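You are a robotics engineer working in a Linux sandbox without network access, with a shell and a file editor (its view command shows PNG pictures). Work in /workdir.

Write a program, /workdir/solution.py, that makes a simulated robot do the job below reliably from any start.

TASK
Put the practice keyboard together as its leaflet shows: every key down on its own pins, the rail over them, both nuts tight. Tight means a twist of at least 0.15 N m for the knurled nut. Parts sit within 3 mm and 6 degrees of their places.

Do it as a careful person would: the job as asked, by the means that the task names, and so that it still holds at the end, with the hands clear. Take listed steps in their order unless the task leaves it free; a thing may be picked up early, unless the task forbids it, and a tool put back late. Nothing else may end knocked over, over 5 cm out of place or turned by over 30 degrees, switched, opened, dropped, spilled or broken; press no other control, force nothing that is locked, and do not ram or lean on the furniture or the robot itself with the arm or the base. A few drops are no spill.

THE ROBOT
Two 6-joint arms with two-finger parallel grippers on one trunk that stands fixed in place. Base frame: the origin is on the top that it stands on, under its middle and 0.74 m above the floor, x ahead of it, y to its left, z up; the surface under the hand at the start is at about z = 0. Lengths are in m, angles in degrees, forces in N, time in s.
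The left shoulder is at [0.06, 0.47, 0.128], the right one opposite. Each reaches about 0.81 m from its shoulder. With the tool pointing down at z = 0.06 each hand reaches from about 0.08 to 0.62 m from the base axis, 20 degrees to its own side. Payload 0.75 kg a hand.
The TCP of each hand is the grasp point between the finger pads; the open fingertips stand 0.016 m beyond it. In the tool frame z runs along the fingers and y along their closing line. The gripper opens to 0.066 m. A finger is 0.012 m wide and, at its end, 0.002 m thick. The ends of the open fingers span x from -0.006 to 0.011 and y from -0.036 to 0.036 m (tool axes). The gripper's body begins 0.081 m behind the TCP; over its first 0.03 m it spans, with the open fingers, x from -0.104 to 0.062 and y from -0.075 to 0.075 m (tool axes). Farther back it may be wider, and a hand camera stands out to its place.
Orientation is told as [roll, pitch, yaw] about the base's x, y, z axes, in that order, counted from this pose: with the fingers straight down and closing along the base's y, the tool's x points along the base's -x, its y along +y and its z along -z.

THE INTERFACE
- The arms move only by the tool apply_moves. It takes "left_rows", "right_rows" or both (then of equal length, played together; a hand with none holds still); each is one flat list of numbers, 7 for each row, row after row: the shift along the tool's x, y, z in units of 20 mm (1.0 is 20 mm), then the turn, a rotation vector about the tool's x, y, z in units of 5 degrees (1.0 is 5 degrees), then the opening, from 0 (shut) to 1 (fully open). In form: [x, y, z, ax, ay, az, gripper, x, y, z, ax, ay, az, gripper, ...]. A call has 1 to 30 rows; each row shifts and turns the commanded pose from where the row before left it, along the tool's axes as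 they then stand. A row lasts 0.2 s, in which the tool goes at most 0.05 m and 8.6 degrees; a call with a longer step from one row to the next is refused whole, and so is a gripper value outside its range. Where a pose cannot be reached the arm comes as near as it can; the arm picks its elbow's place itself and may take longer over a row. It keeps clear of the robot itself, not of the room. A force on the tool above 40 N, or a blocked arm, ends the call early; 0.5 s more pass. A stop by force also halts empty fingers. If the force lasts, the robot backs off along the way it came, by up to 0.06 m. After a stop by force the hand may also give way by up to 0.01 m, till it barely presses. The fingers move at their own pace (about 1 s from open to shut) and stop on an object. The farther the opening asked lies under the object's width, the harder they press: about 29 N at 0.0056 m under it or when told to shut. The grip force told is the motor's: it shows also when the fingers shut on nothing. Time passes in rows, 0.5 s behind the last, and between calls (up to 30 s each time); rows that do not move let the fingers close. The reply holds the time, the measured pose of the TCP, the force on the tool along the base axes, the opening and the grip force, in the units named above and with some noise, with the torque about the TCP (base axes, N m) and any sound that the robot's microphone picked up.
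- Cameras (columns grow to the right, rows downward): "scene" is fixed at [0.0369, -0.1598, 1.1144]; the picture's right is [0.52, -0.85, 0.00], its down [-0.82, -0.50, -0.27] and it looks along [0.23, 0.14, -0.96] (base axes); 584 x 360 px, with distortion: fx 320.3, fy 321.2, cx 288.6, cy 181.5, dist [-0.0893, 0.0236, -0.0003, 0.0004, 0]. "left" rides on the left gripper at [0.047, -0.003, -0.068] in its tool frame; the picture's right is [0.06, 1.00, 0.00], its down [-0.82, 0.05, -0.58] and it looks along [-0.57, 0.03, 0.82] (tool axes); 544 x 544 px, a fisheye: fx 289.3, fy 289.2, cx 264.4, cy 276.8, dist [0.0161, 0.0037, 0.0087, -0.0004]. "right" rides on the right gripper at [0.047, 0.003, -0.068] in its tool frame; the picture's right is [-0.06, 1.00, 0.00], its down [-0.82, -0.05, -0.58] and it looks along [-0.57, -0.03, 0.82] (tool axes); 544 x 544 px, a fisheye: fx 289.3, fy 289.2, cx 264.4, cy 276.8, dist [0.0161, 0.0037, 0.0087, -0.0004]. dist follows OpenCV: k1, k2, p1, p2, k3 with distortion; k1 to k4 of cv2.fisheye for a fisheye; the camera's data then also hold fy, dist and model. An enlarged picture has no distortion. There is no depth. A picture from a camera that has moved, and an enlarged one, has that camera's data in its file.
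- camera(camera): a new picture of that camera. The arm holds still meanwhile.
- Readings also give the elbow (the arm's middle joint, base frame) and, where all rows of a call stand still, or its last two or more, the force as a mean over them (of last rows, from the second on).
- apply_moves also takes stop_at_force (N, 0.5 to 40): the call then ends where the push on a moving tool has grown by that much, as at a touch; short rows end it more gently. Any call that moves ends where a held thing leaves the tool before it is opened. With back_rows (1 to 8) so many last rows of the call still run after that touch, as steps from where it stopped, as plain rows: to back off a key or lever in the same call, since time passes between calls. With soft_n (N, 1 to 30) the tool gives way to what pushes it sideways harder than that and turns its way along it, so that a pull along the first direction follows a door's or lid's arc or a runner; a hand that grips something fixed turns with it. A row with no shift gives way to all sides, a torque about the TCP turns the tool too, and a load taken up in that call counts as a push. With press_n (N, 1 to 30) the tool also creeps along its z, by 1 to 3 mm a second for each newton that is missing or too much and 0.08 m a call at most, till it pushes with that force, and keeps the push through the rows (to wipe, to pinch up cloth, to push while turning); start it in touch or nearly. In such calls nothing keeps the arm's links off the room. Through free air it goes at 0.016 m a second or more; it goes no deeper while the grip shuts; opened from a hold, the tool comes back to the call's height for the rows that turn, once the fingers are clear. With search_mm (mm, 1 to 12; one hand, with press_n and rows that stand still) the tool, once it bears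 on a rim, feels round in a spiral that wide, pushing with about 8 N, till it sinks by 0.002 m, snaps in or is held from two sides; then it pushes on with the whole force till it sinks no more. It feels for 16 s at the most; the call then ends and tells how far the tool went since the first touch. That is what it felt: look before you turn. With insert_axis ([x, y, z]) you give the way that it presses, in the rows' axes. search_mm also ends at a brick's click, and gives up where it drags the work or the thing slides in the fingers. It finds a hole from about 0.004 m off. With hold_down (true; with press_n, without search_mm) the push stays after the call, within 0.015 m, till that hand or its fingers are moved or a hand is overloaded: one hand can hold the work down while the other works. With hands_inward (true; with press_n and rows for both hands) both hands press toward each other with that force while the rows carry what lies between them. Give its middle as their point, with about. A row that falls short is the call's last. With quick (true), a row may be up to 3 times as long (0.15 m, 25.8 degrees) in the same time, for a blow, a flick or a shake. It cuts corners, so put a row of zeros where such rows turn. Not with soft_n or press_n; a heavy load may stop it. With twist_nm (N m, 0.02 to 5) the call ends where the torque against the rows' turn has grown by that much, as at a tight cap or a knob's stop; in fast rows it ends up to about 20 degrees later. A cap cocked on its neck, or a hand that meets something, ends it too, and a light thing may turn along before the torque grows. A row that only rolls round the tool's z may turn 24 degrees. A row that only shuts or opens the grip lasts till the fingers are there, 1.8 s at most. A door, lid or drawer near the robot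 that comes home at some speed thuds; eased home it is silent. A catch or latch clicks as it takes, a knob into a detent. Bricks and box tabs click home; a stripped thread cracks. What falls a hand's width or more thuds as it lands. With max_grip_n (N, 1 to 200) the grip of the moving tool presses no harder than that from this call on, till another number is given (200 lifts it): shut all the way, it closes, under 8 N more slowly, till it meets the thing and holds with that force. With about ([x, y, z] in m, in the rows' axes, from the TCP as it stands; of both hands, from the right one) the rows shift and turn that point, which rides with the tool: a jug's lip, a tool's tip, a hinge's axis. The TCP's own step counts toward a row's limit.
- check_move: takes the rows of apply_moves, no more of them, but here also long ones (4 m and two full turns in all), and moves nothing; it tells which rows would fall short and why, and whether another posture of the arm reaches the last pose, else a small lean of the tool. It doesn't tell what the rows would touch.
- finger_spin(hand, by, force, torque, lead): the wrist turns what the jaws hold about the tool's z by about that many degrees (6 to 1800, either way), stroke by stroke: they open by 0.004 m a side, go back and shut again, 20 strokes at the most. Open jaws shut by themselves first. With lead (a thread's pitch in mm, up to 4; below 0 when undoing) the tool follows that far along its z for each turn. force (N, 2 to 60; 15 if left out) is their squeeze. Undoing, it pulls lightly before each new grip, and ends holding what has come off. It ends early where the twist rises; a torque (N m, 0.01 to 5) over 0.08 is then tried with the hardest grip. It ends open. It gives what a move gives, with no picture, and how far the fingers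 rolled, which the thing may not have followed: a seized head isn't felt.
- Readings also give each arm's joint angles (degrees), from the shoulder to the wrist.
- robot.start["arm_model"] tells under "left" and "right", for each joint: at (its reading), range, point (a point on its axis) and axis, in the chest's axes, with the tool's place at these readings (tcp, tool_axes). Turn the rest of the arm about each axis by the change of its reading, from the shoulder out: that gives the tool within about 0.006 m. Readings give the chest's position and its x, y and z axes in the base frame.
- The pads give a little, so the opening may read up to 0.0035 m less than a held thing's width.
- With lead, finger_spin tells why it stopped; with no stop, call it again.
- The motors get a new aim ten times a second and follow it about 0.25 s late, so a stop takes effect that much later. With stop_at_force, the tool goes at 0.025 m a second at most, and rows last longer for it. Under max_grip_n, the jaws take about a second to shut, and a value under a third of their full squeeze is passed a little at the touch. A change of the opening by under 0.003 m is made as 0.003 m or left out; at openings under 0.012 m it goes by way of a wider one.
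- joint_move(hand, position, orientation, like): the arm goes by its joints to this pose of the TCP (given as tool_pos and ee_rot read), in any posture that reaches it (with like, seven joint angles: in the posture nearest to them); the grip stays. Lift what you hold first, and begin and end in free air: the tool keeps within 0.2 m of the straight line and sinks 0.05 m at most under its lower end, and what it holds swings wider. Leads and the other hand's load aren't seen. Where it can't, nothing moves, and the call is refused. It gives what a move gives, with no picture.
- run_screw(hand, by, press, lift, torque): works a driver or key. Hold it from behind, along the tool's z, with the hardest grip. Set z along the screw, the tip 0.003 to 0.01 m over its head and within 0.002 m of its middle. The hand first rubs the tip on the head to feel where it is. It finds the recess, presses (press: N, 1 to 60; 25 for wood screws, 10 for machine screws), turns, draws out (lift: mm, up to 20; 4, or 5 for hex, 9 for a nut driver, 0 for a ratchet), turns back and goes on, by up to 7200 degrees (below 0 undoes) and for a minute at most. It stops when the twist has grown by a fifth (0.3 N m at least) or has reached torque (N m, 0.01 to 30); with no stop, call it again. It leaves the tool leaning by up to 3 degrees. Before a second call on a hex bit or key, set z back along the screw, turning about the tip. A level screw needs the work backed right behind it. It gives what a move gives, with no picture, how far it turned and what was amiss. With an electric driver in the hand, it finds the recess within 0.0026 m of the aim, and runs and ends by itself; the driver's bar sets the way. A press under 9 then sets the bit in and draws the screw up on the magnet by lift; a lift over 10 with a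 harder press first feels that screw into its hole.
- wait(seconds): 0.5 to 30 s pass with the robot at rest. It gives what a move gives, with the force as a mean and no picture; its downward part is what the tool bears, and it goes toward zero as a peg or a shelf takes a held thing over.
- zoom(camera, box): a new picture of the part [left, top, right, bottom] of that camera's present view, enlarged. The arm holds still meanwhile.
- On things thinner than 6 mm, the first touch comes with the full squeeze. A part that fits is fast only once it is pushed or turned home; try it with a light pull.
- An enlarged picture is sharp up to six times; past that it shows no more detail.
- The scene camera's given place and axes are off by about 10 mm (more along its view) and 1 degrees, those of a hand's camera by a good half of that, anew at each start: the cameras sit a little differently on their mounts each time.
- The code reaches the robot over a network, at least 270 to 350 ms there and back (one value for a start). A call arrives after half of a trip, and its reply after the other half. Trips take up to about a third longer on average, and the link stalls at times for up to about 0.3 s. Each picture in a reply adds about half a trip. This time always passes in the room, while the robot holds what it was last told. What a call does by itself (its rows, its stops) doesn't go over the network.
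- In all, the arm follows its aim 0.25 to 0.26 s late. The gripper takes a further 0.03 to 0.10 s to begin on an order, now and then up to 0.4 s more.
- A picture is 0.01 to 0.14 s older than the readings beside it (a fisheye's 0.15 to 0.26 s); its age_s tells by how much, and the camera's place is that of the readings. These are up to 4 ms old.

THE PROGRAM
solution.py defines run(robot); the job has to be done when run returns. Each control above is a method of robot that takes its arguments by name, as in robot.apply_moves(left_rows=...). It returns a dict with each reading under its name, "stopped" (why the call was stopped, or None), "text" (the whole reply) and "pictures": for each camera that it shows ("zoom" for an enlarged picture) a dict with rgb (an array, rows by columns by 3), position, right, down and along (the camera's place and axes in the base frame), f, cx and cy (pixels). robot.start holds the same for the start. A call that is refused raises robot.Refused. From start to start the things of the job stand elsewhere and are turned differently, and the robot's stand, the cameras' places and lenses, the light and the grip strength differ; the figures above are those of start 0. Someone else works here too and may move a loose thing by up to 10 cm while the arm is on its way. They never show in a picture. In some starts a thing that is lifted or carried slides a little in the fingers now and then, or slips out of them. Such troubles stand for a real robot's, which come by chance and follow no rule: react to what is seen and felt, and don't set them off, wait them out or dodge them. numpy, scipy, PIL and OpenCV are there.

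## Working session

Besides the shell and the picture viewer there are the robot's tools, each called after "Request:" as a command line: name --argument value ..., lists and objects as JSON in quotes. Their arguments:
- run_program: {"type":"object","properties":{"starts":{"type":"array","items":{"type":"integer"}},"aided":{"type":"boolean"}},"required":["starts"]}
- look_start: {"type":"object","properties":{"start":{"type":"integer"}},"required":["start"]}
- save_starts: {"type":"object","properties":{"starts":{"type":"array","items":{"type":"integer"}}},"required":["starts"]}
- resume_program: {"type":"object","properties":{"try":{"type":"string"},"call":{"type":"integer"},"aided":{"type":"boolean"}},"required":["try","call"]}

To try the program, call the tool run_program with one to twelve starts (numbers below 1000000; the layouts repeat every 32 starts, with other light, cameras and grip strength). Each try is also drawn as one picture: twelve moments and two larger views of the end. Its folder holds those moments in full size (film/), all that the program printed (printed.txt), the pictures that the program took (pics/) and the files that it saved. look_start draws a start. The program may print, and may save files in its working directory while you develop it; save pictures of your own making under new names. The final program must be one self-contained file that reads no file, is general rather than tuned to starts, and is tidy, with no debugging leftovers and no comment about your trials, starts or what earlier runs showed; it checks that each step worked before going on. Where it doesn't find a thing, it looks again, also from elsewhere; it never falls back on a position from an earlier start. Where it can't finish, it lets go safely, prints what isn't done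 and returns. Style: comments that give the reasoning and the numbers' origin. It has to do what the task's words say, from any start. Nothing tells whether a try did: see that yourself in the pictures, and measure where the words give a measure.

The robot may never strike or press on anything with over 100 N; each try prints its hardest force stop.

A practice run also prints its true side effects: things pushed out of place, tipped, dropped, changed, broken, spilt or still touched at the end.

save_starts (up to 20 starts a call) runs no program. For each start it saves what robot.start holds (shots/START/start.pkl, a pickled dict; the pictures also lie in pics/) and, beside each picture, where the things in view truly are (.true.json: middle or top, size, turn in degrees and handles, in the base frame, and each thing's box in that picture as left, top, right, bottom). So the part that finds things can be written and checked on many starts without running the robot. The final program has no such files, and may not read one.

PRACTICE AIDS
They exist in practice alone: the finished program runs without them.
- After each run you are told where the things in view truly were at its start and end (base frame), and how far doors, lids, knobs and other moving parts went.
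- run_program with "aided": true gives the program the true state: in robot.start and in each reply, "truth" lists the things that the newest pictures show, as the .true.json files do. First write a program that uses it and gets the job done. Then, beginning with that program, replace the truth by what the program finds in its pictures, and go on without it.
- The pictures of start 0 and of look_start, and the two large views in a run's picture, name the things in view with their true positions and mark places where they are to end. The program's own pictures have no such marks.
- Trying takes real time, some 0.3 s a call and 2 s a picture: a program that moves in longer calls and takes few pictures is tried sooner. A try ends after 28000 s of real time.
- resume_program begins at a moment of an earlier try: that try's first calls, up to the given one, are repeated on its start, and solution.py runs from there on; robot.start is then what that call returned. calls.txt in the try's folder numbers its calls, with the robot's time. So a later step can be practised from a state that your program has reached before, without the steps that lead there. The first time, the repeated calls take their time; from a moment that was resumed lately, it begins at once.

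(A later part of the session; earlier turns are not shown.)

Request:
run_program --starts '[200,221,211,193,236,246,248,249,250,251,255,226]' --aided true

```text
start 200: the program ran to its end; ended at 1652 s after 790 calls; force stops 0; side effects: none; picture: runs/031_start200/film.png
truly, at the start (base frame, m): key bed middle [0.317, -0.027, 0.038], turned -97.0 degrees; red dot key middle [0.312, -0.294, 0.009], turned -92.0 degrees; sharp key middle [0.294, 0.192, 0.014], turned -93.0 degrees; orange dot key middle [0.273, 0.393, 0.009], turned -88.0 degrees; sharp key middle [0.268, -0.236, 0.014], turned -94.0 degrees; yellow dot key middle [0.333, 0.309, 0.009], turned -90.0 degrees; green dot key middle [0.336, -0.429, 0.009], turned -85.0 degrees; sharp key middle [0.443, -0.49, 0.014], turned -81.0 degrees; teal dot key middle [0.298, 0.137, 0.009], turned -92.0 degrees; sharp key middle [0.278, 0.346, 0.014], turned 92.0 degrees; blue dot key middle [0.32, -0.193, 0.009], turned -90.0 degrees; sharp key middle [0.341, -0.341, 0.014], turned -87.0 degrees; purple dot key middle [0.275, -0.38, 0.009], turned -91.0 degrees; pink dot key middle [0.327, 0.234, 0.009], turned -91.0 degrees; key stop rail middle [0.55, 0.369, 0.006], turned -125.0 degrees; knurled nut middle [0.488, -0.363, 0.007], turned 117.0 degrees
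truly, at the end (base frame, m): key bed middle [0.317, -0.027, 0.038], turned -97.0 degrees; red dot key middle [0.329, 0.054, 0.033], turned -97.0 degrees; sharp key middle [0.35, 0.014, 0.038], turned -96.0 degrees; orange dot key middle [0.327, 0.031, 0.033], turned -97.0 degrees; sharp key middle [0.342, -0.054, 0.038], turned -97.0 degrees; yellow dot key middle [0.324, 0.007, 0.033], turned -97.0 degrees; green dot key middle [0.322, -0.016, 0.033], turned -97.0 degrees; sharp key middle [0.338, -0.08, 0.038], turned -96.0 degrees; teal dot key middle [0.318, -0.039, 0.033], turned -97.0 degrees; sharp key middle [0.355, 0.042, 0.038], turned -96.0 degrees; blue dot key middle [0.316, -0.063, 0.033], turned -97.0 degrees; sharp key middle [0.346, -0.027, 0.038], turned -96.0 degrees; purple dot key middle [0.313, -0.086, 0.033], turned -97.0 degrees; pink dot key middle [0.31, -0.109, 0.033], turned -97.0 degrees; key stop rail middle [0.348, -0.03, 0.055], turned 83.0 degrees; knurled nut middle [0.335, -0.138, 0.068], turned -52.0 degrees
The keyboard is together and both nuts are tight. @ 178
cpu 118

start 221: the program ran to its end; ended at 570 s after 263 calls; force stops 9, the hardest at 58 N; side effects: pk note2 is still touched; pk note0 is still touched; picture: runs/031_start221/film.png
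truly, at the start (base frame, m): key bed middle [0.247, -0.041, 0.038], turned 89.0 degrees; red dot key middle [0.22, -0.237, 0.009], turned -88.0 degrees; sharp key middle [0.35, 0.198, 0.014], turned -89.0 degrees; orange dot key middle [0.331, 0.433, 0.009], turned -116.0 degrees; sharp key middle [0.577, -0.378, 0.014], turned 72.0 degrees; yellow dot key middle [0.468, -0.015, 0.009], turned 1.0 degrees; green dot key middle [0.309, -0.445, 0.009], turned 91.0 degrees; sharp key middle [0.342, -0.487, 0.014], turned -87.0 degrees; teal dot key middle [0.318, 0.145, 0.009], turned -83.0 degrees; sharp key middle [0.279, 0.336, 0.014], turned -79.0 degrees; blue dot key middle [0.339, -0.192, 0.009], turned -90.0 degrees; sharp key middle [0.221, -0.322, 0.014], turned -80.0 degrees; purple dot key middle [0.294, -0.386, 0.009], turned -80.0 degrees; pink dot key middle [0.302, 0.252, 0.009], turned -95.0 degrees; key stop rail middle [0.482, 0.226, 0.006], turned -87.0 degrees; knurled nut middle [0.415, -0.118, 0.007], turned -21.0 degrees
truly, at the end (base frame, m): key bed middle [0.195, -0.133, 0.038], turned 82.0 degrees; red dot key middle [0.181, -0.214, 0.033], turned 82.0 degrees; sharp key middle [0.35, 0.198, 0.014], turned -89.0 degrees; orange dot key middle [0.246, -0.248, 0.052], turned -93.0 degrees; sharp key middle [0.577, -0.378, 0.014], turned 72.0 degrees; yellow dot key middle [0.468, -0.015, 0.009], turned 1.0 degrees; green dot key middle [0.309, -0.445, 0.009], turned 91.0 degrees; sharp key middle [0.342, -0.487, 0.014], turned -87.0 degrees; teal dot key middle [0.318, 0.145, 0.009], turned -83.0 degrees; sharp key middle [0.279, 0.336, 0.014], turned -79.0 degrees; blue dot key middle [0.349, -0.262, 0.009], turned -58.0 degrees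; sharp key middle [0.225, -0.334, 0.014], turned -89.0 degrees; purple dot key middle [0.294, -0.386, 0.009], turned -80.0 degrees; pink dot key middle [0.302, 0.252, 0.009], turned -95.0 degrees; key stop rail middle [0.482, 0.226, 0.006], turned -87.0 degrees; knurled nut middle [0.415, -0.118, 0.007], turned -21.0 degrees
orange: it has turned too far in the fingers @ 55
orange: stopped in row 4 (right hand): the force on the tool passed its limit at 49 N (the readings are from a @ 56
orange: stopped in row 4 (right hand): the force on the tool passed its limit at 58 N (the readings are from a @ 57
orange: stopped in row 6 (right hand): the force on the tool passed its limit at 48 N (the readings are from a @ 58
orange: stopped in row 7 (right hand): the force on the tool passed its limit at 43 N (the readings are from a @ 59
orange: stopped in row 6 (right hand): the force on the tool passed its limit at 50 N (the readings are from a @ 60
orange: stopped in row 4 (right hand): the force on the tool passed its limit at 40 N (the readings are from a @ 61
Stopped: too many tries. Not done: orange, yellow, green, teal, blue, purple, pink, sharp, sharp, sharp, sharp, sharp, rail, nut, nut @ 61
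While taking the hands away: stopped in row 6 (right hand): the force on the tool passed its limit at 48 N (th @ 62
While taking the hands away: stopped in row 6 (right hand): the force on the tool passed its limit at 53 N (th @ 63
While taking the hands away: stopped in row 6 (right hand): the force on the tool passed its limit at 47 N (th @ 64
cpu 83

start 211: the program ran to its end; ended at 1925 s after 891 calls; force stops 0; side effects: none; picture: runs/031_start211/film.png
truly, at the start (base frame, m): key bed middle [0.241, -0.122, 0.038], turned -82.0 degrees; red dot key middle [0.254, -0.395, 0.009], turned -92.0 degrees; sharp key middle [0.272, 0.092, 0.014], turned -89.0 degrees; orange dot key middle [0.185, 0.325, 0.009], turned -101.0 degrees; sharp key middle [0.268, -0.352, 0.014], turned -87.0 degrees; yellow dot key middle [0.205, 0.182, 0.009], turned -87.0 degrees; green dot key middle [0.265, -0.544, 0.009], turned -84.0 degrees; sharp key middle [0.281, -0.596, 0.014], turned 87.0 degrees; teal dot key middle [0.241, 0.05, 0.009], turned -93.0 degrees; sharp key middle [0.146, 0.248, 0.014], turned 74.0 degrees; blue dot key middle [0.259, -0.294, 0.009], turned -91.0 degrees; sharp key middle [0.37, -0.434, 0.014], turned 92.0 degrees; purple dot key middle [0.299, -0.482, 0.009], turned -94.0 degrees; pink dot key middle [0.291, 0.131, 0.009], turned -92.0 degrees; key stop rail middle [0.433, 0.191, 0.006], turned -91.0 degrees; knurled nut middle [0.404, -0.531, 0.007], turned 85.0 degrees
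truly, at the end (base frame, m): key bed middle [0.239, -0.124, 0.038], turned -83.0 degrees; red dot key middle [0.233, -0.042, 0.033], turned -83.0 degrees; sharp key middle [0.27, -0.143, 0.038], turned -82.0 degrees; orange dot key middle [0.236, -0.066, 0.033], turned -83.0 degrees; sharp key middle [0.259, -0.048, 0.038], turned -83.0 degrees; yellow dot key middle [0.239, -0.089, 0.033], turned -83.0 degrees; green dot key middle [0.242, -0.112, 0.033], turned -83.0 degrees; sharp key middle [0.263, -0.077, 0.038], turned -83.0 degrees; teal dot key middle [0.245, -0.135, 0.033], turned -83.0 degrees; sharp key middle [0.274, -0.17, 0.038], turned -83.0 degrees; blue dot key middle [0.247, -0.158, 0.033], turned -83.0 degrees; sharp key middle [0.268, -0.117, 0.038], turned -82.0 degrees; purple dot key middle [0.25, -0.182, 0.033], turned -83.0 degrees; pink dot key middle [0.252, -0.205, 0.033], turned -83.0 degrees; key stop rail middle [0.27, -0.12, 0.055], turned -83.0 degrees; knurled nut middle [0.257, -0.013, 0.068], turned -64.0 degrees
red: it has turned too far in the fingers @ 40
green: it is not where it was @ 75
The keyboard is together and both nuts are tight. @ 200
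cpu 169

start 193: the program ran to its end; ended at 1886 s after 852 calls; force stops 0; side effects: none; picture: runs/031_start193/film.png
truly, at the start (base frame, m): key bed middle [0.243, -0.01, 0.038], turned -179.0 degrees; red dot key middle [0.301, -0.297, 0.009], turned -86.0 degrees; sharp key middle [0.304, 0.205, 0.014], turned -84.0 degrees; orange dot key middle [0.284, 0.391, 0.009], turned -85.0 degrees; sharp key middle [0.35, -0.217, 0.014], turned -87.0 degrees; yellow dot key middle [0.3, 0.473, 0.009], turned 85.0 degrees; green dot key middle [0.299, -0.456, 0.009], turned -91.0 degrees; sharp key middle [0.441, -0.514, 0.014], turned 94.0 degrees; teal dot key middle [0.32, 0.143, 0.009], turned -90.0 degrees; sharp key middle [0.346, 0.325, 0.014], turned -72.0 degrees; blue dot key middle [0.304, -0.167, 0.009], turned -94.0 degrees; sharp key middle [0.469, -0.255, 0.014], turned 1.0 degrees; purple dot key middle [0.411, -0.395, 0.009], turned -91.0 degrees; pink dot key middle [0.241, 0.26, 0.009], turned -86.0 degrees; key stop rail middle [0.453, 0.303, 0.006], turned -89.0 degrees; knurled nut middle [0.468, -0.041, 0.007], turned -78.0 degrees
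truly, at the end (base frame, m): key bed middle [0.243, -0.01, 0.038], turned -180.0 degrees; red dot key middle [0.325, -0.013, 0.033], turned -180.0 degrees; sharp key middle [0.246, -0.039, 0.038], turned -180.0 degrees; orange dot key middle [0.302, -0.012, 0.033], turned -180.0 degrees; sharp key middle [0.22, -0.04, 0.038], turned -179.0 degrees; yellow dot key middle [0.278, -0.013, 0.033], turned -180.0 degrees; green dot key middle [0.255, -0.013, 0.033], turned -180.0 degrees; sharp key middle [0.193, -0.039, 0.038], turned -179.0 degrees; teal dot key middle [0.231, -0.014, 0.033], turned -180.0 degrees; sharp key middle [0.316, -0.037, 0.038], turned -180.0 degrees; blue dot key middle [0.208, -0.014, 0.033], turned -179.0 degrees; sharp key middle [0.287, -0.039, 0.038], turned -179.0 degrees; purple dot key middle [0.185, -0.014, 0.033], turned -179.0 degrees; pink dot key middle [0.161, -0.015, 0.033], turned -180.0 degrees; key stop rail middle [0.243, -0.04, 0.055], turned 0.0 degrees; knurled nut middle [0.351, -0.04, 0.068], turned 136.0 degrees
red: it is not where it was @ 38
orange: stopped in row 6 (left hand): the held thing left the tool; the commanded pose is now the measured one @ 50
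The keyboard is together and both nuts are tight. @ 187
cpu 144

start 236: the program ran to its end; ended at 2028 s after 934 calls; force stops 0; side effects: none; picture: runs/031_start236/film.png
truly, at the start (base frame, m): key bed middle [0.32, -0.121, 0.038], turned -83.0 degrees; red dot key middle [0.328, -0.391, 0.009], turned -94.0 degrees; sharp key middle [0.327, 0.089, 0.014], turned -90.0 degrees; orange dot key middle [0.329, 0.285, 0.009], turned -87.0 degrees; sharp key middle [0.345, -0.342, 0.014], turned -90.0 degrees; yellow dot key middle [0.322, 0.186, 0.009], turned -83.0 degrees; green dot key middle [0.261, -0.539, 0.009], turned -79.0 degrees; sharp key middle [0.351, -0.603, 0.014], turned -95.0 degrees; teal dot key middle [0.321, 0.053, 0.009], turned -91.0 degrees; sharp key middle [0.345, 0.238, 0.014], turned -90.0 degrees; blue dot key middle [0.25, -0.302, 0.009], turned -87.0 degrees; sharp key middle [0.345, -0.436, 0.014], turned -90.0 degrees; purple dot key middle [0.327, -0.476, 0.009], turned -89.0 degrees; pink dot key middle [0.32, 0.126, 0.009], turned -91.0 degrees; key stop rail middle [0.465, 0.182, 0.006], turned -92.0 degrees; knurled nut middle [0.435, -0.294, 0.007], turned 43.0 degrees
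truly, at the end (base frame, m): key bed middle [0.321, -0.118, 0.038], turned -83.0 degrees; red dot key middle [0.314, -0.036, 0.033], turned -83.0 degrees; sharp key middle [0.353, -0.138, 0.038], turned -83.0 degrees; orange dot key middle [0.318, -0.059, 0.033], turned -83.0 degrees; sharp key middle [0.341, -0.043, 0.038], turned -83.0 degrees; yellow dot key middle [0.32, -0.083, 0.033], turned -83.0 degrees; green dot key middle [0.323, -0.106, 0.033], turned -83.0 degrees; sharp key middle [0.345, -0.07, 0.038], turned -83.0 degrees; teal dot key middle [0.326, -0.13, 0.033], turned -83.0 degrees; sharp key middle [0.356, -0.165, 0.038], turned -84.0 degrees; blue dot key middle [0.329, -0.153, 0.033], turned -83.0 degrees; sharp key middle [0.35, -0.111, 0.038], turned -83.0 degrees; purple dot key middle [0.332, -0.176, 0.033], turned -83.0 degrees; pink dot key middle [0.334, -0.199, 0.033], turned -83.0 degrees; key stop rail middle [0.353, -0.114, 0.055], turned -83.0 degrees; knurled nut middle [0.339, -0.007, 0.068], turned -176.0 degrees
sharp: stopped in row 8 (right hand): the held thing left the tool; the commanded pose is now the measured one @ 147
nut: the arm did not follow @ 178
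nut: the arm did not follow @ 178
The keyboard is together and both nuts are tight. @ 203
cpu 139

start 246: the program ran to its end; ended at 1868 s after 851 calls; force stops 0; side effects: none; picture: runs/031_start246/film.png
truly, at the start (base frame, m): key bed middle [0.327, -0.065, 0.038], turned -84.0 degrees; red dot key middle [0.35, -0.341, 0.009], turned -93.0 degrees; sharp key middle [0.345, 0.142, 0.014], turned -90.0 degrees; orange dot key middle [0.328, 0.38, 0.009], turned -88.0 degrees; sharp key middle [0.306, -0.301, 0.014], turned -91.0 degrees; yellow dot key middle [0.255, 0.245, 0.009], turned -85.0 degrees; green dot key middle [0.327, -0.482, 0.009], turned -94.0 degrees; sharp key middle [0.331, -0.523, 0.014], turned -89.0 degrees; teal dot key middle [0.321, 0.102, 0.009], turned -86.0 degrees; sharp key middle [0.316, 0.309, 0.014], turned -96.0 degrees; blue dot key middle [0.299, -0.25, 0.009], turned -91.0 degrees; sharp key middle [0.376, -0.392, 0.014], turned -93.0 degrees; purple dot key middle [0.274, -0.434, 0.009], turned -89.0 degrees; pink dot key middle [0.328, 0.191, 0.009], turned -88.0 degrees; key stop rail middle [0.47, 0.234, 0.006], turned -92.0 degrees; knurled nut middle [0.592, -0.465, 0.007], turned 68.0 degrees
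truly, at the end (base frame, m): key bed middle [0.327, -0.066, 0.038], turned -84.0 degrees; red dot key middle [0.321, 0.017, 0.033], turned -84.0 degrees; sharp key middle [0.361, -0.113, 0.038], turned -84.0 degrees; orange dot key middle [0.325, -0.007, 0.033], turned -84.0 degrees; sharp key middle [0.35, -0.019, 0.038], turned -85.0 degrees; yellow dot key middle [0.326, -0.03, 0.033], turned -84.0 degrees; green dot key middle [0.328, -0.054, 0.033], turned -84.0 degrees; sharp key middle [0.357, -0.086, 0.038], turned -84.0 degrees; teal dot key middle [0.332, -0.077, 0.033], turned -84.0 degrees; sharp key middle [0.348, 0.01, 0.038], turned -84.0 degrees; blue dot key middle [0.334, -0.101, 0.033], turned -84.0 degrees; sharp key middle [0.355, -0.059, 0.038], turned -84.0 degrees; purple dot key middle [0.336, -0.124, 0.033], turned -84.0 degrees; pink dot key middle [0.338, -0.147, 0.033], turned -84.0 degrees; key stop rail middle [0.357, -0.062, 0.055], turned 96.0 degrees; knurled nut middle [0.347, 0.045, 0.068], turned 114.0 degrees
blue: it is not where it was @ 79
The keyboard is together and both nuts are tight. @ 193
cpu 138

start 248: the program ran to its end; ended at 1762 s after 840 calls; force stops 0; side effects: none; picture: runs/031_start248/film.png
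truly, at the start (base frame, m): key bed middle [0.34, -0.215, 0.038], turned -94.0 degrees; red dot key middle [0.373, -0.482, 0.009], turned -85.0 degrees; sharp key middle [0.356, 0.147, 0.014], turned -86.0 degrees; orange dot key middle [0.275, 0.203, 0.009], turned -81.0 degrees; sharp key middle [0.331, -0.434, 0.014], turned -92.0 degrees; yellow dot key middle [0.318, 0.081, 0.009], turned -88.0 degrees; green dot key middle [0.32, -0.64, 0.009], turned -90.0 degrees; sharp key middle [0.289, -0.689, 0.014], turned 99.0 degrees; teal dot key middle [0.356, -0.039, 0.009], turned -90.0 degrees; sharp key middle [0.26, 0.267, 0.014], turned -80.0 degrees; blue dot key middle [0.356, -0.383, 0.009], turned -98.0 degrees; sharp key middle [0.496, -0.536, 0.014], turned -87.0 degrees; purple dot key middle [0.224, -0.579, 0.009], turned -84.0 degrees; pink dot key middle [0.313, 0.022, 0.009], turned -93.0 degrees; key stop rail middle [0.511, 0.163, 0.006], turned 71.0 degrees; knurled nut middle [0.56, -0.489, 0.007], turned 143.0 degrees
truly, at the end (base frame, m): key bed middle [0.339, -0.216, 0.038], turned -94.0 degrees; red dot key middle [0.349, -0.134, 0.033], turned -94.0 degrees; sharp key middle [0.367, -0.241, 0.038], turned -94.0 degrees; orange dot key middle [0.346, -0.157, 0.033], turned -94.0 degrees; sharp key middle [0.372, -0.174, 0.038], turned -94.0 degrees; yellow dot key middle [0.345, -0.181, 0.033], turned -94.0 degrees; green dot key middle [0.344, -0.204, 0.033], turned -94.0 degrees; sharp key middle [0.368, -0.214, 0.038], turned -94.0 degrees; teal dot key middle [0.342, -0.228, 0.033], turned -94.0 degrees; sharp key middle [0.365, -0.268, 0.038], turned -94.0 degrees; blue dot key middle [0.34, -0.251, 0.033], turned -94.0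 degrees; sharp key middle [0.374, -0.145, 0.038], turned -94.0 degrees; purple dot key middle [0.338, -0.275, 0.033], turned -94.0 degrees; pink dot key middle [0.336, -0.298, 0.033], turned -94.0 degrees; key stop rail middle [0.371, -0.219, 0.055], turned 86.0 degrees; knurled nut middle [0.362, -0.326, 0.068], turned -50.0 degrees
The keyboard is together and both nuts are tight. @ 190
cpu 128

start 249: the program ran to its end; ended at 1891 s after 912 calls; force stops 0; side effects: none; picture: runs/031_start249/film.png
truly, at the start (base frame, m): key bed middle [0.291, -0.027, 0.038], turned -80.0 degrees; red dot key middle [0.292, -0.318, 0.009], turned -84.0 degrees; sharp key middle [0.345, 0.192, 0.014], turned -90.0 degrees; orange dot key middle [0.299, 0.413, 0.009], turned -66.0 degrees; sharp key middle [0.303, -0.253, 0.014], turned -76.0 degrees; yellow dot key middle [0.243, 0.286, 0.009], turned -83.0 degrees; green dot key middle [0.32, -0.44, 0.009], turned -90.0 degrees; sharp key middle [0.323, -0.497, 0.014], turned -72.0 degrees; teal dot key middle [0.275, 0.158, 0.009], turned -89.0 degrees; sharp key middle [0.345, 0.338, 0.014], turned -90.0 degrees; blue dot key middle [0.32, -0.193, 0.009], turned -90.0 degrees; sharp key middle [0.576, -0.301, 0.014], turned 118.0 degrees; purple dot key middle [0.324, -0.391, 0.009], turned -94.0 degrees; pink dot key middle [0.27, 0.225, 0.009], turned -90.0 degrees; key stop rail middle [0.533, 0.379, 0.006], turned -118.0 degrees; knurled nut middle [0.477, -0.455, 0.007], turned 55.0 degrees
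truly, at the end (base frame, m): key bed middle [0.29, -0.027, 0.038], turned -80.0 degrees; red dot key middle [0.279, 0.054, 0.033], turned -80.0 degrees; sharp key middle [0.322, -0.045, 0.038], turned -80.0 degrees; orange dot key middle [0.283, 0.031, 0.033], turned -81.0 degrees; sharp key middle [0.31, 0.022, 0.038], turned -80.0 degrees; yellow dot key middle [0.287, 0.008, 0.033], turned -80.0 degrees; green dot key middle [0.292, -0.015, 0.033], turned -80.0 degrees; sharp key middle [0.317, -0.018, 0.038], turned -80.0 degrees; teal dot key middle [0.295, -0.038, 0.033], turned -80.0 degrees; sharp key middle [0.306, 0.05, 0.038], turned -80.0 degrees; blue dot key middle [0.299, -0.061, 0.033], turned -80.0 degrees; sharp key middle [0.328, -0.072, 0.038], turned -81.0 degrees; purple dot key middle [0.303, -0.085, 0.033], turned -80.0 degrees; pink dot key middle [0.307, -0.107, 0.033], turned -80.0 degrees; key stop rail middle [0.32, -0.021, 0.055], turned -80.0 degrees; knurled nut middle [0.339, -0.128, 0.068], turned -102.0 degrees
blue: stopped in row 5 (right hand): the held thing left the tool; the commanded pose is now the measured one @ 99
The keyboard is together and both nuts are tight. @ 209
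cpu 154

start 250: the program ran to its end; ended at 1897 s after 867 calls; force stops 0; side effects: none; picture: runs/031_start250/film.png
truly, at the start (base frame, m): key bed middle [0.316, -0.079, 0.038], turned -93.0 degrees; red dot key middle [0.212, -0.344, 0.009], turned -85.0 degrees; sharp key middle [0.332, 0.141, 0.014], turned -98.0 degrees; orange dot key middle [0.32, 0.335, 0.009], turned -90.0 degrees; sharp key middle [0.345, -0.292, 0.014], turned -90.0 degrees; yellow dot key middle [0.291, 0.219, 0.009], turned -99.0 degrees; green dot key middle [0.288, -0.501, 0.009], turned -104.0 degrees; sharp key middle [0.516, -0.463, 0.014], turned -8.0 degrees; teal dot key middle [0.271, 0.388, 0.009], turned 82.0 degrees; sharp key middle [0.352, 0.274, 0.014], turned -88.0 degrees; blue dot key middle [0.249, -0.254, 0.009], turned -91.0 degrees; sharp key middle [0.345, -0.386, 0.014], turned -90.0 degrees; purple dot key middle [0.321, -0.434, 0.009], turned -87.0 degrees; pink dot key middle [0.197, 0.086, 0.009], turned -91.0 degrees; key stop rail middle [0.548, 0.327, 0.006], turned 125.0 degrees; knurled nut middle [0.393, -0.35, 0.007], turned -76.0 degrees
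truly, at the end (base frame, m): key bed middle [0.315, -0.08, 0.038], turned -94.0 degrees; red dot key middle [0.324, 0.001, 0.033], turned -94.0 degrees; sharp key middle [0.339, -0.132, 0.038], turned -94.0 degrees; orange dot key middle [0.322, -0.022, 0.033], turned -94.0 degrees; sharp key middle [0.348, -0.009, 0.038], turned -93.0 degrees; yellow dot key middle [0.32, -0.046, 0.033], turned -94.0 degrees; green dot key middle [0.319, -0.069, 0.033], turned -94.0 degrees; sharp key middle [0.343, -0.079, 0.038], turned -93.0 degrees; teal dot key middle [0.317, -0.093, 0.033], turned -94.0 degrees; sharp key middle [0.342, -0.105, 0.038], turned -93.0 degrees; blue dot key middle [0.315, -0.116, 0.033], turned -93.0 degrees; sharp key middle [0.346, -0.038, 0.038], turned -94.0 degrees; purple dot key middle [0.315, -0.139, 0.033], turned -93.0 degrees; pink dot key middle [0.312, -0.162, 0.033], turned -94.0 degrees; key stop rail middle [0.345, -0.082, 0.055], turned 86.0 degrees; knurled nut middle [0.353, 0.025, 0.068], turned -19.0 degrees
pink: the hand did not get to it @ 91
sharp: it is not where it was @ 103
The keyboard is together and both nuts are tight. @ 192
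cpu 136

start 251: the program ran to its end; ended at 1846 s after 947 calls; force stops 0; side effects: none; picture: runs/031_start251/film.png
truly, at the start (base frame, m): key bed middle [0.317, -0.231, 0.038], turned -90.0 degrees; red dot key middle [0.312, -0.497, 0.009], turned -87.0 degrees; sharp key middle [0.374, -0.012, 0.014], turned -92.0 degrees; orange dot key middle [0.236, 0.236, 0.009], turned -96.0 degrees; sharp key middle [0.387, -0.445, 0.014], turned -87.0 degrees; yellow dot key middle [0.201, 0.099, 0.009], turned -91.0 degrees; green dot key middle [0.232, -0.637, 0.009], turned -90.0 degrees; sharp key middle [0.477, -0.65, 0.014], turned -65.0 degrees; teal dot key middle [0.246, -0.056, 0.009], turned -88.0 degrees; sharp key middle [0.274, 0.159, 0.014], turned -84.0 degrees; blue dot key middle [0.358, -0.398, 0.009], turned -85.0 degrees; sharp key middle [0.345, -0.536, 0.014], turned -90.0 degrees; purple dot key middle [0.433, -0.578, 0.009], turned -89.0 degrees; pink dot key middle [0.255, 0.036, 0.009], turned -96.0 degrees; key stop rail middle [0.526, 0.178, 0.006], turned -77.0 degrees; knurled nut middle [0.469, -0.254, 0.007], turned -130.0 degrees
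truly, at the end (base frame, m): key bed middle [0.317, -0.231, 0.038], turned -90.0 degrees; red dot key middle [0.319, -0.149, 0.033], turned -90.0 degrees; sharp key middle [0.345, -0.254, 0.038], turned -90.0 degrees; orange dot key middle [0.32, -0.172, 0.033], turned -90.0 degrees; sharp key middle [0.345, -0.227, 0.038], turned -90.0 degrees; yellow dot key middle [0.319, -0.196, 0.033], turned -90.0 degrees; green dot key middle [0.32, -0.219, 0.033], turned -90.0 degrees; sharp key middle [0.345, -0.187, 0.038], turned -90.0 degrees; teal dot key middle [0.32, -0.242, 0.033], turned -90.0 degrees; sharp key middle [0.345, -0.282, 0.038], turned -90.0 degrees; blue dot key middle [0.32, -0.266, 0.033], turned -90.0 degrees; sharp key middle [0.345, -0.158, 0.038], turned -89.0 degrees; purple dot key middle [0.321, -0.29, 0.033], turned -90.0 degrees; pink dot key middle [0.32, -0.313, 0.033], turned -90.0 degrees; key stop rail middle [0.526, 0.178, 0.006], turned -77.0 degrees; knurled nut middle [0.469, -0.254, 0.007], turned -130.0 degrees
green: stopped in row 7 (right hand): the held thing left the tool; the commanded pose is now the measured one @ 63
rail: no hand gets to it @ 151
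rail: no hand gets to it @ 175
rail: no hand gets to it @ 193
rail: no hand gets to it @ 217
rail: no hand gets to it @ 235
rail: no hand gets to it @ 259
rail: no hand gets to it @ 277
Stopped: too many tries. Not done: rail, nut, nut @ 277
cpu 189

start 255: the program ran to its end; ended at 2003 s after 902 calls; force stops 0; side effects: none; picture: runs/031_start255/film.png
truly, at the start (base frame, m): key bed middle [0.236, -0.108, 0.038], turned -88.0 degrees; red dot key middle [0.314, -0.369, 0.009], turned -94.0 degrees; sharp key middle [0.568, 0.184, 0.014], turned 30.0 degrees; orange dot key middle [0.257, 0.292, 0.009], turned -80.0 degrees; sharp key middle [0.459, -0.328, 0.014], turned -7.0 degrees; yellow dot key middle [0.245, 0.166, 0.009], turned -82.0 degrees; green dot key middle [0.297, -0.542, 0.009], turned -89.0 degrees; sharp key middle [0.359, -0.594, 0.014], turned -83.0 degrees; teal dot key middle [0.306, 0.079, 0.009], turned -88.0 degrees; sharp key middle [0.312, 0.218, 0.014], turned -86.0 degrees; blue dot key middle [0.281, -0.271, 0.009], turned -84.0 degrees; sharp key middle [0.326, -0.411, 0.014], turned -88.0 degrees; purple dot key middle [0.315, -0.5, 0.009], turned -91.0 degrees; pink dot key middle [0.235, 0.361, 0.009], turned 92.0 degrees; key stop rail middle [0.463, 0.178, 0.006], turned -88.0 degrees; knurled nut middle [0.527, -0.43, 0.007], turned -101.0 degrees
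truly, at the end (base frame, m): key bed middle [0.236, -0.109, 0.038], turned -88.0 degrees; red dot key middle [0.236, -0.026, 0.033], turned -88.0 degrees; sharp key middle [0.266, -0.158, 0.038], turned -88.0 degrees; orange dot key middle [0.237, -0.05, 0.033], turned -88.0 degrees; sharp key middle [0.264, -0.104, 0.038], turned -88.0 degrees; yellow dot key middle [0.237, -0.073, 0.033], turned -88.0 degrees; green dot key middle [0.239, -0.097, 0.033], turned -88.0 degrees; sharp key middle [0.263, -0.063, 0.038], turned -88.0 degrees; teal dot key middle [0.239, -0.121, 0.033], turned -88.0 degrees; sharp key middle [0.264, -0.131, 0.038], turned -88.0 degrees; blue dot key middle [0.24, -0.144, 0.033], turned -88.0 degrees; sharp key middle [0.263, -0.035, 0.038], turned -88.0 degrees; purple dot key middle [0.242, -0.167, 0.033], turned -88.0 degrees; pink dot key middle [0.242, -0.191, 0.033], turned -88.0 degrees; key stop rail middle [0.267, -0.108, 0.055], turned -88.0 degrees; knurled nut middle [0.263, 0.001, 0.068], turned -9.0 degrees
pink: it is not where it was @ 91
sharp: stopped in row 4 (right hand): the held thing left the tool; the commanded pose is now the measured one @ 133
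The keyboard is together and both nuts are tight. @ 193
cpu 150

start 226: the program ran to its end; ended at 1671 s after 780 calls; force stops 0; side effects: none; picture: runs/031_start226/film.png
truly, at the start (base frame, m): key bed middle [0.317, -0.204, 0.038], turned -89.0 degrees; red dot key middle [0.314, -0.487, 0.009], turned -86.0 degrees; sharp key middle [0.339, -0.007, 0.014], turned -92.0 degrees; orange dot key middle [0.423, 0.245, 0.009], turned -112.0 degrees; sharp key middle [0.321, -0.415, 0.014], turned -84.0 degrees; yellow dot key middle [0.253, 0.089, 0.009], turned -86.0 degrees; green dot key middle [0.342, -0.645, 0.009], turned -91.0 degrees; sharp key middle [0.387, -0.697, 0.014], turned -83.0 degrees; teal dot key middle [0.317, -0.048, 0.009], turned -93.0 degrees; sharp key middle [0.461, 0.114, 0.014], turned -99.0 degrees; blue dot key middle [0.282, -0.372, 0.009], turned -90.0 degrees; sharp key middle [0.323, -0.533, 0.014], turned -93.0 degrees; purple dot key middle [0.256, -0.588, 0.009], turned -84.0 degrees; pink dot key middle [0.302, 0.034, 0.009], turned -91.0 degrees; key stop rail middle [0.571, 0.038, 0.006], turned 11.0 degrees; knurled nut middle [0.471, -0.554, 0.007], turned -155.0 degrees
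truly, at the end (base frame, m): key bed middle [0.316, -0.204, 0.038], turned -89.0 degrees; red dot key middle [0.318, -0.123, 0.033], turned -89.0 degrees; sharp key middle [0.342, -0.159, 0.038], turned -88.0 degrees; orange dot key middle [0.318, -0.146, 0.033], turned -89.0 degrees; sharp key middle [0.342, -0.132, 0.038], turned -89.0 degrees; yellow dot key middle [0.318, -0.169, 0.033], turned -89.0 degrees; green dot key middle [0.319, -0.193, 0.033], turned -89.0 degrees; sharp key middle [0.344, -0.227, 0.038], turned -88.0 degrees; teal dot key middle [0.32, -0.216, 0.033], turned -89.0 degrees; sharp key middle [0.347, -0.254, 0.038], turned -89.0 degrees; blue dot key middle [0.32, -0.24, 0.033], turned -89.0 degrees; sharp key middle [0.345, -0.201, 0.038], turned -89.0 degrees; purple dot key middle [0.321, -0.263, 0.033], turned -88.0 degrees; pink dot key middle [0.321, -0.287, 0.033], turned -89.0 degrees; key stop rail middle [0.348, -0.204, 0.055], turned -89.0 degrees; knurled nut middle [0.344, -0.096, 0.068], turned 47.0 degrees
red: it is not where it was @ 38
The keyboard is together and both nuts are tight. @ 183
cpu 136
```

```bash
cd /workdir; cut -c1-230 runs/031_start221/log.txt | head -90
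```

```text
   anchor left [-0.    0.3   0.18  0.01 -0.12  0.  ]
   anchor left [ 0.05  0.48 -0.28  0.04  0.   -0.06]
   anchor left [-0.07 -0.38  0.5   0.01  0.   -0.03]
   anchor left [-0.01  0.03 -0.37 -0.02  0.34 -0.07]
   anchor right [ 0.04 -0.34  0.42 -0.1  -0.28  0.05]
   anchor right [ 0.04  0.25 -0.42 -0.    0.17  0.01]
   anchor left [ 0.21 -0.5   0.42 -0.2   0.18  0.23]
   anchor left [-0.04  0.17 -0.41  0.18  0.26 -0.15]
   anchor left [ 0.02  0.26 -0.53 -0.01  0.29  0.03]
cal 18 [0.23 0.17 0.33 0.14 0.1  0.05] [250.06 -39.1 ] 89.16608660482414
  found yellow [474.69  -6.56   0.  ] 2 0 tilt 0 err 3
  found blue [ 347.36 -192.23    0.  ] -90 0 tilt 0 err 3
  found teal [326.07 149.03   0.  ] -83 0 tilt 0 err 3
  found orange [337.79 432.53   0.  ] -116 0 tilt 0 err 3
  found red [ 228.64 -230.17    0.  ] -87 0 tilt 0 err 3
  found pink [309.19 253.58   0.  ] -95 0 tilt 0 err 2
  found purple [ 303.68 -388.63    0.  ] -81 0 tilt 0 err 3
  found green [ 305.17 -448.16    0.  ] 90 0 tilt 0 err 3
  found sharp [261.36 335.32   0.  ] -80 0 tilt 0 err 3
  found sharp [332.69 200.22   0.  ] -90 0 tilt 0 err 3
  found sharp [ 205.1  -322.69    0.  ] -81 0 tilt 0 err 4
  found sharp [ 325.32 -486.48    0.  ] -87 0 tilt 0 err 3
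  found sharp [ 596.37 -380.7     0.  ] 72 0 tilt 0 err 3
  found rail [482.6  228.34   0.  ] -177 0 tilt 0 err 2
  found nut [ 416.57 -115.79    0.  ] 0 0 tilt 0 err 3
  found nut [ 402.46 -237.75    0.  ] 0 0 tilt 0 err 120
red right -18/90/0/0 goal t 186.2
   anchor left [ 0.04  0.31 -0.44 -0.12  0.13  0.05]
   anchor right [-0.11 -0.16 -0.4   0.09  0.06 -0.12]
  sight 36 0.90 [-0.28 -0.91  0.46  0.02  0.   -0.15] 0.95
  sight 37 0.89 [ 0.12  0.11 -0.29  0.01 -0.   -0.01] 0.70
  down -0.0 0.4 -0.0
  width 12.1 13
  held 38 0.84 3 [ 0.19 -0.04  0.4   0.29 -0.01 -0.17]
   track [0. 0.] [0.85 0.  ] [0.85 0.  ]
  held 39 unmoved
  bed 39 ['0.68'] [ 0.48  0.18  0.32 -0.01 -0.01  0.09]
   track [0. 0.] [0.98 0.91] [0.98 0.91]
  held 40 unmoved
  bed 40 ['0.57'] [ 0.09  0.22  0.54 -0.   -0.01  0.01]
  settled [-0.56 -0.16 28.9 ] ([0.243, -0.123, 0.062], 0, 89.0)
   track [0. 0.] [0.98 0.88] [0.98 0.88]
  held 41 unmoved
  bed 41 ['0.53'] [ 0.11  0.04  0.6   0.   -0.02  0.01]
  off [-1.23 -0.32 11.3  -0.14 -0.    0.17] [-0.2, 1.5, 1.8] ([0.243, -0.124, 0.045], 0, 89.0)
  bed 42 ['0.46'] [-0.01 -0.16  0.41  0.1   0.05 -0.01]
  SEATED 42 0.97 [-0.67 -0.58 -0.21 -0.31 -0.03 -0.01] ([0.244, -0.123, 0.033], 0, 89.0)
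orange left -18/90/0/0 (array([97.24, 62.07]), 171) t 296.3
   anchor left [ 0.19  0.18 -0.49 -0.1   0.21 -0.01]
  sight 43 0.94 [ 0.37 -0.26 -0.61 -0.06  0.14 -0.12] 0.96
  sight 44 0.90 [-0.06  0.23  0.1   0.05 -0.15 -0.06] 0.70
  down 0.7 0.1 0.7
  width 12.1 13
  held 45 0.88 1 [ 0.04  0.45  0.81  0.41  0.18 -0.27]
   track [0. 0.] [0.99 0.  ] [0.99 0.  ]
  held 46 unmoved
orange right -18/-90/-10/0 goal t 359.1
   anchor right [-0.02 -0.34 -0.43  0.08  0.16  0.07]
  sight 47 0.77 [-0.53  0.15  0.34 -0.04 -0.02  0.04] 0.85
  sight 48 0.86 [-0.2  -0.3  -0.25 -0.24  0.05 -0.03] 0.90
  down 1.2 0.9 2.9
  width 12.1 13
  held 49 0.86 1 [-0.07 -0.87 -0.07 -0.77 -0.02 -0.23]
   track [0. 0.] [ 0.94 -0.  ] [ 0.94 -0.  ]
  held 50 unmoved
  bed 50 ['0.48'] [-0.51  1.37  2.69  0.04  0.01  0.25]
   track [0. 0.] [ 0.99 -0.  ] [ 0.99 -0.  ]
  held 51 unmoved
  bed 51 ['0.36', '0.51'] [-3.    1.34  3.54 -0.2  -0.09 -0.35]
  settled [-0.17  0.2  28.4 ] ([0.24, -0.103, 0.065], 1, 89.0)
   track [16. -0.] [0.89 0.  ] [-0.05 -0.  ]
  held 52 0.60 1 [-0.03 -2.   -0.36 -4.19 -0.    0.41]
  bed 52 ['0.56'] [ 0.25 -0.21  3.44 -0.2  -0.09  0.1 ]
  off [ 1.91 -1.72 17.97 10.94 -0.67  0.28] [1.5, 0.6, 6.2] ([0.243, -0.101, 0.054], 12, 89.0)
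  RETRY False
   track [0. 0.] [0.99 0.  ] [0.99 0.  ]
  held 53 unmoved
  bed 53 ['0.61'] [ 0.05  0.2   3.19 -0.2  -0.08 -0.  ]
  settled [-0.3   0.16 28.34] ([0.24, -0.103, 0.065], 1, 89.0)
   track [11.  -1.6] [0.95 0.  ] [-0.22  0.  ]
  held 54 0.64 1 [-0.14  0.45  0.54  0.73  0.02  0.39]
  bed 54 ['0.60'] [-0.74 -0.09  3.03 -0.19 -0.08 -0.02]
  off [ 2.13 -2.87 18.23 10.96 -0.81  0.16] [2.1, 2.8, 5.8] ([0.243, -0.101, 0.054], 12, 89.0)
  RETRY False
orange: it has turned too far in the fingers
  held 55 0.10 7 [-0.96  1.43  0.59  3.02  0.01 -0.16]
    TEXT t: 474.4 | left_tool_pos: [0.2814, 0.4618, 0.2066] | left_ee_rot: [-3.7, -0.1, -0.9] | left_force: [0.2, 0.1, -1.0] | left_ft_torque: [-0.03, -0.01, 0.01] | left_opening: 0.0231 | left_grasp_force: 0.0 | left_joint angles
orange: stopped in row 4 (right hand): the force on the tool passed its limit at 49 N (the readings are from after the stop); the commanded pose is now the measured one
   anchor right [ 0.11 -0.07 -0.06 -0.36  0.05  1.21]
   track [21.   0.4] [0.55 0.34] [-0.19  0.  ]
```

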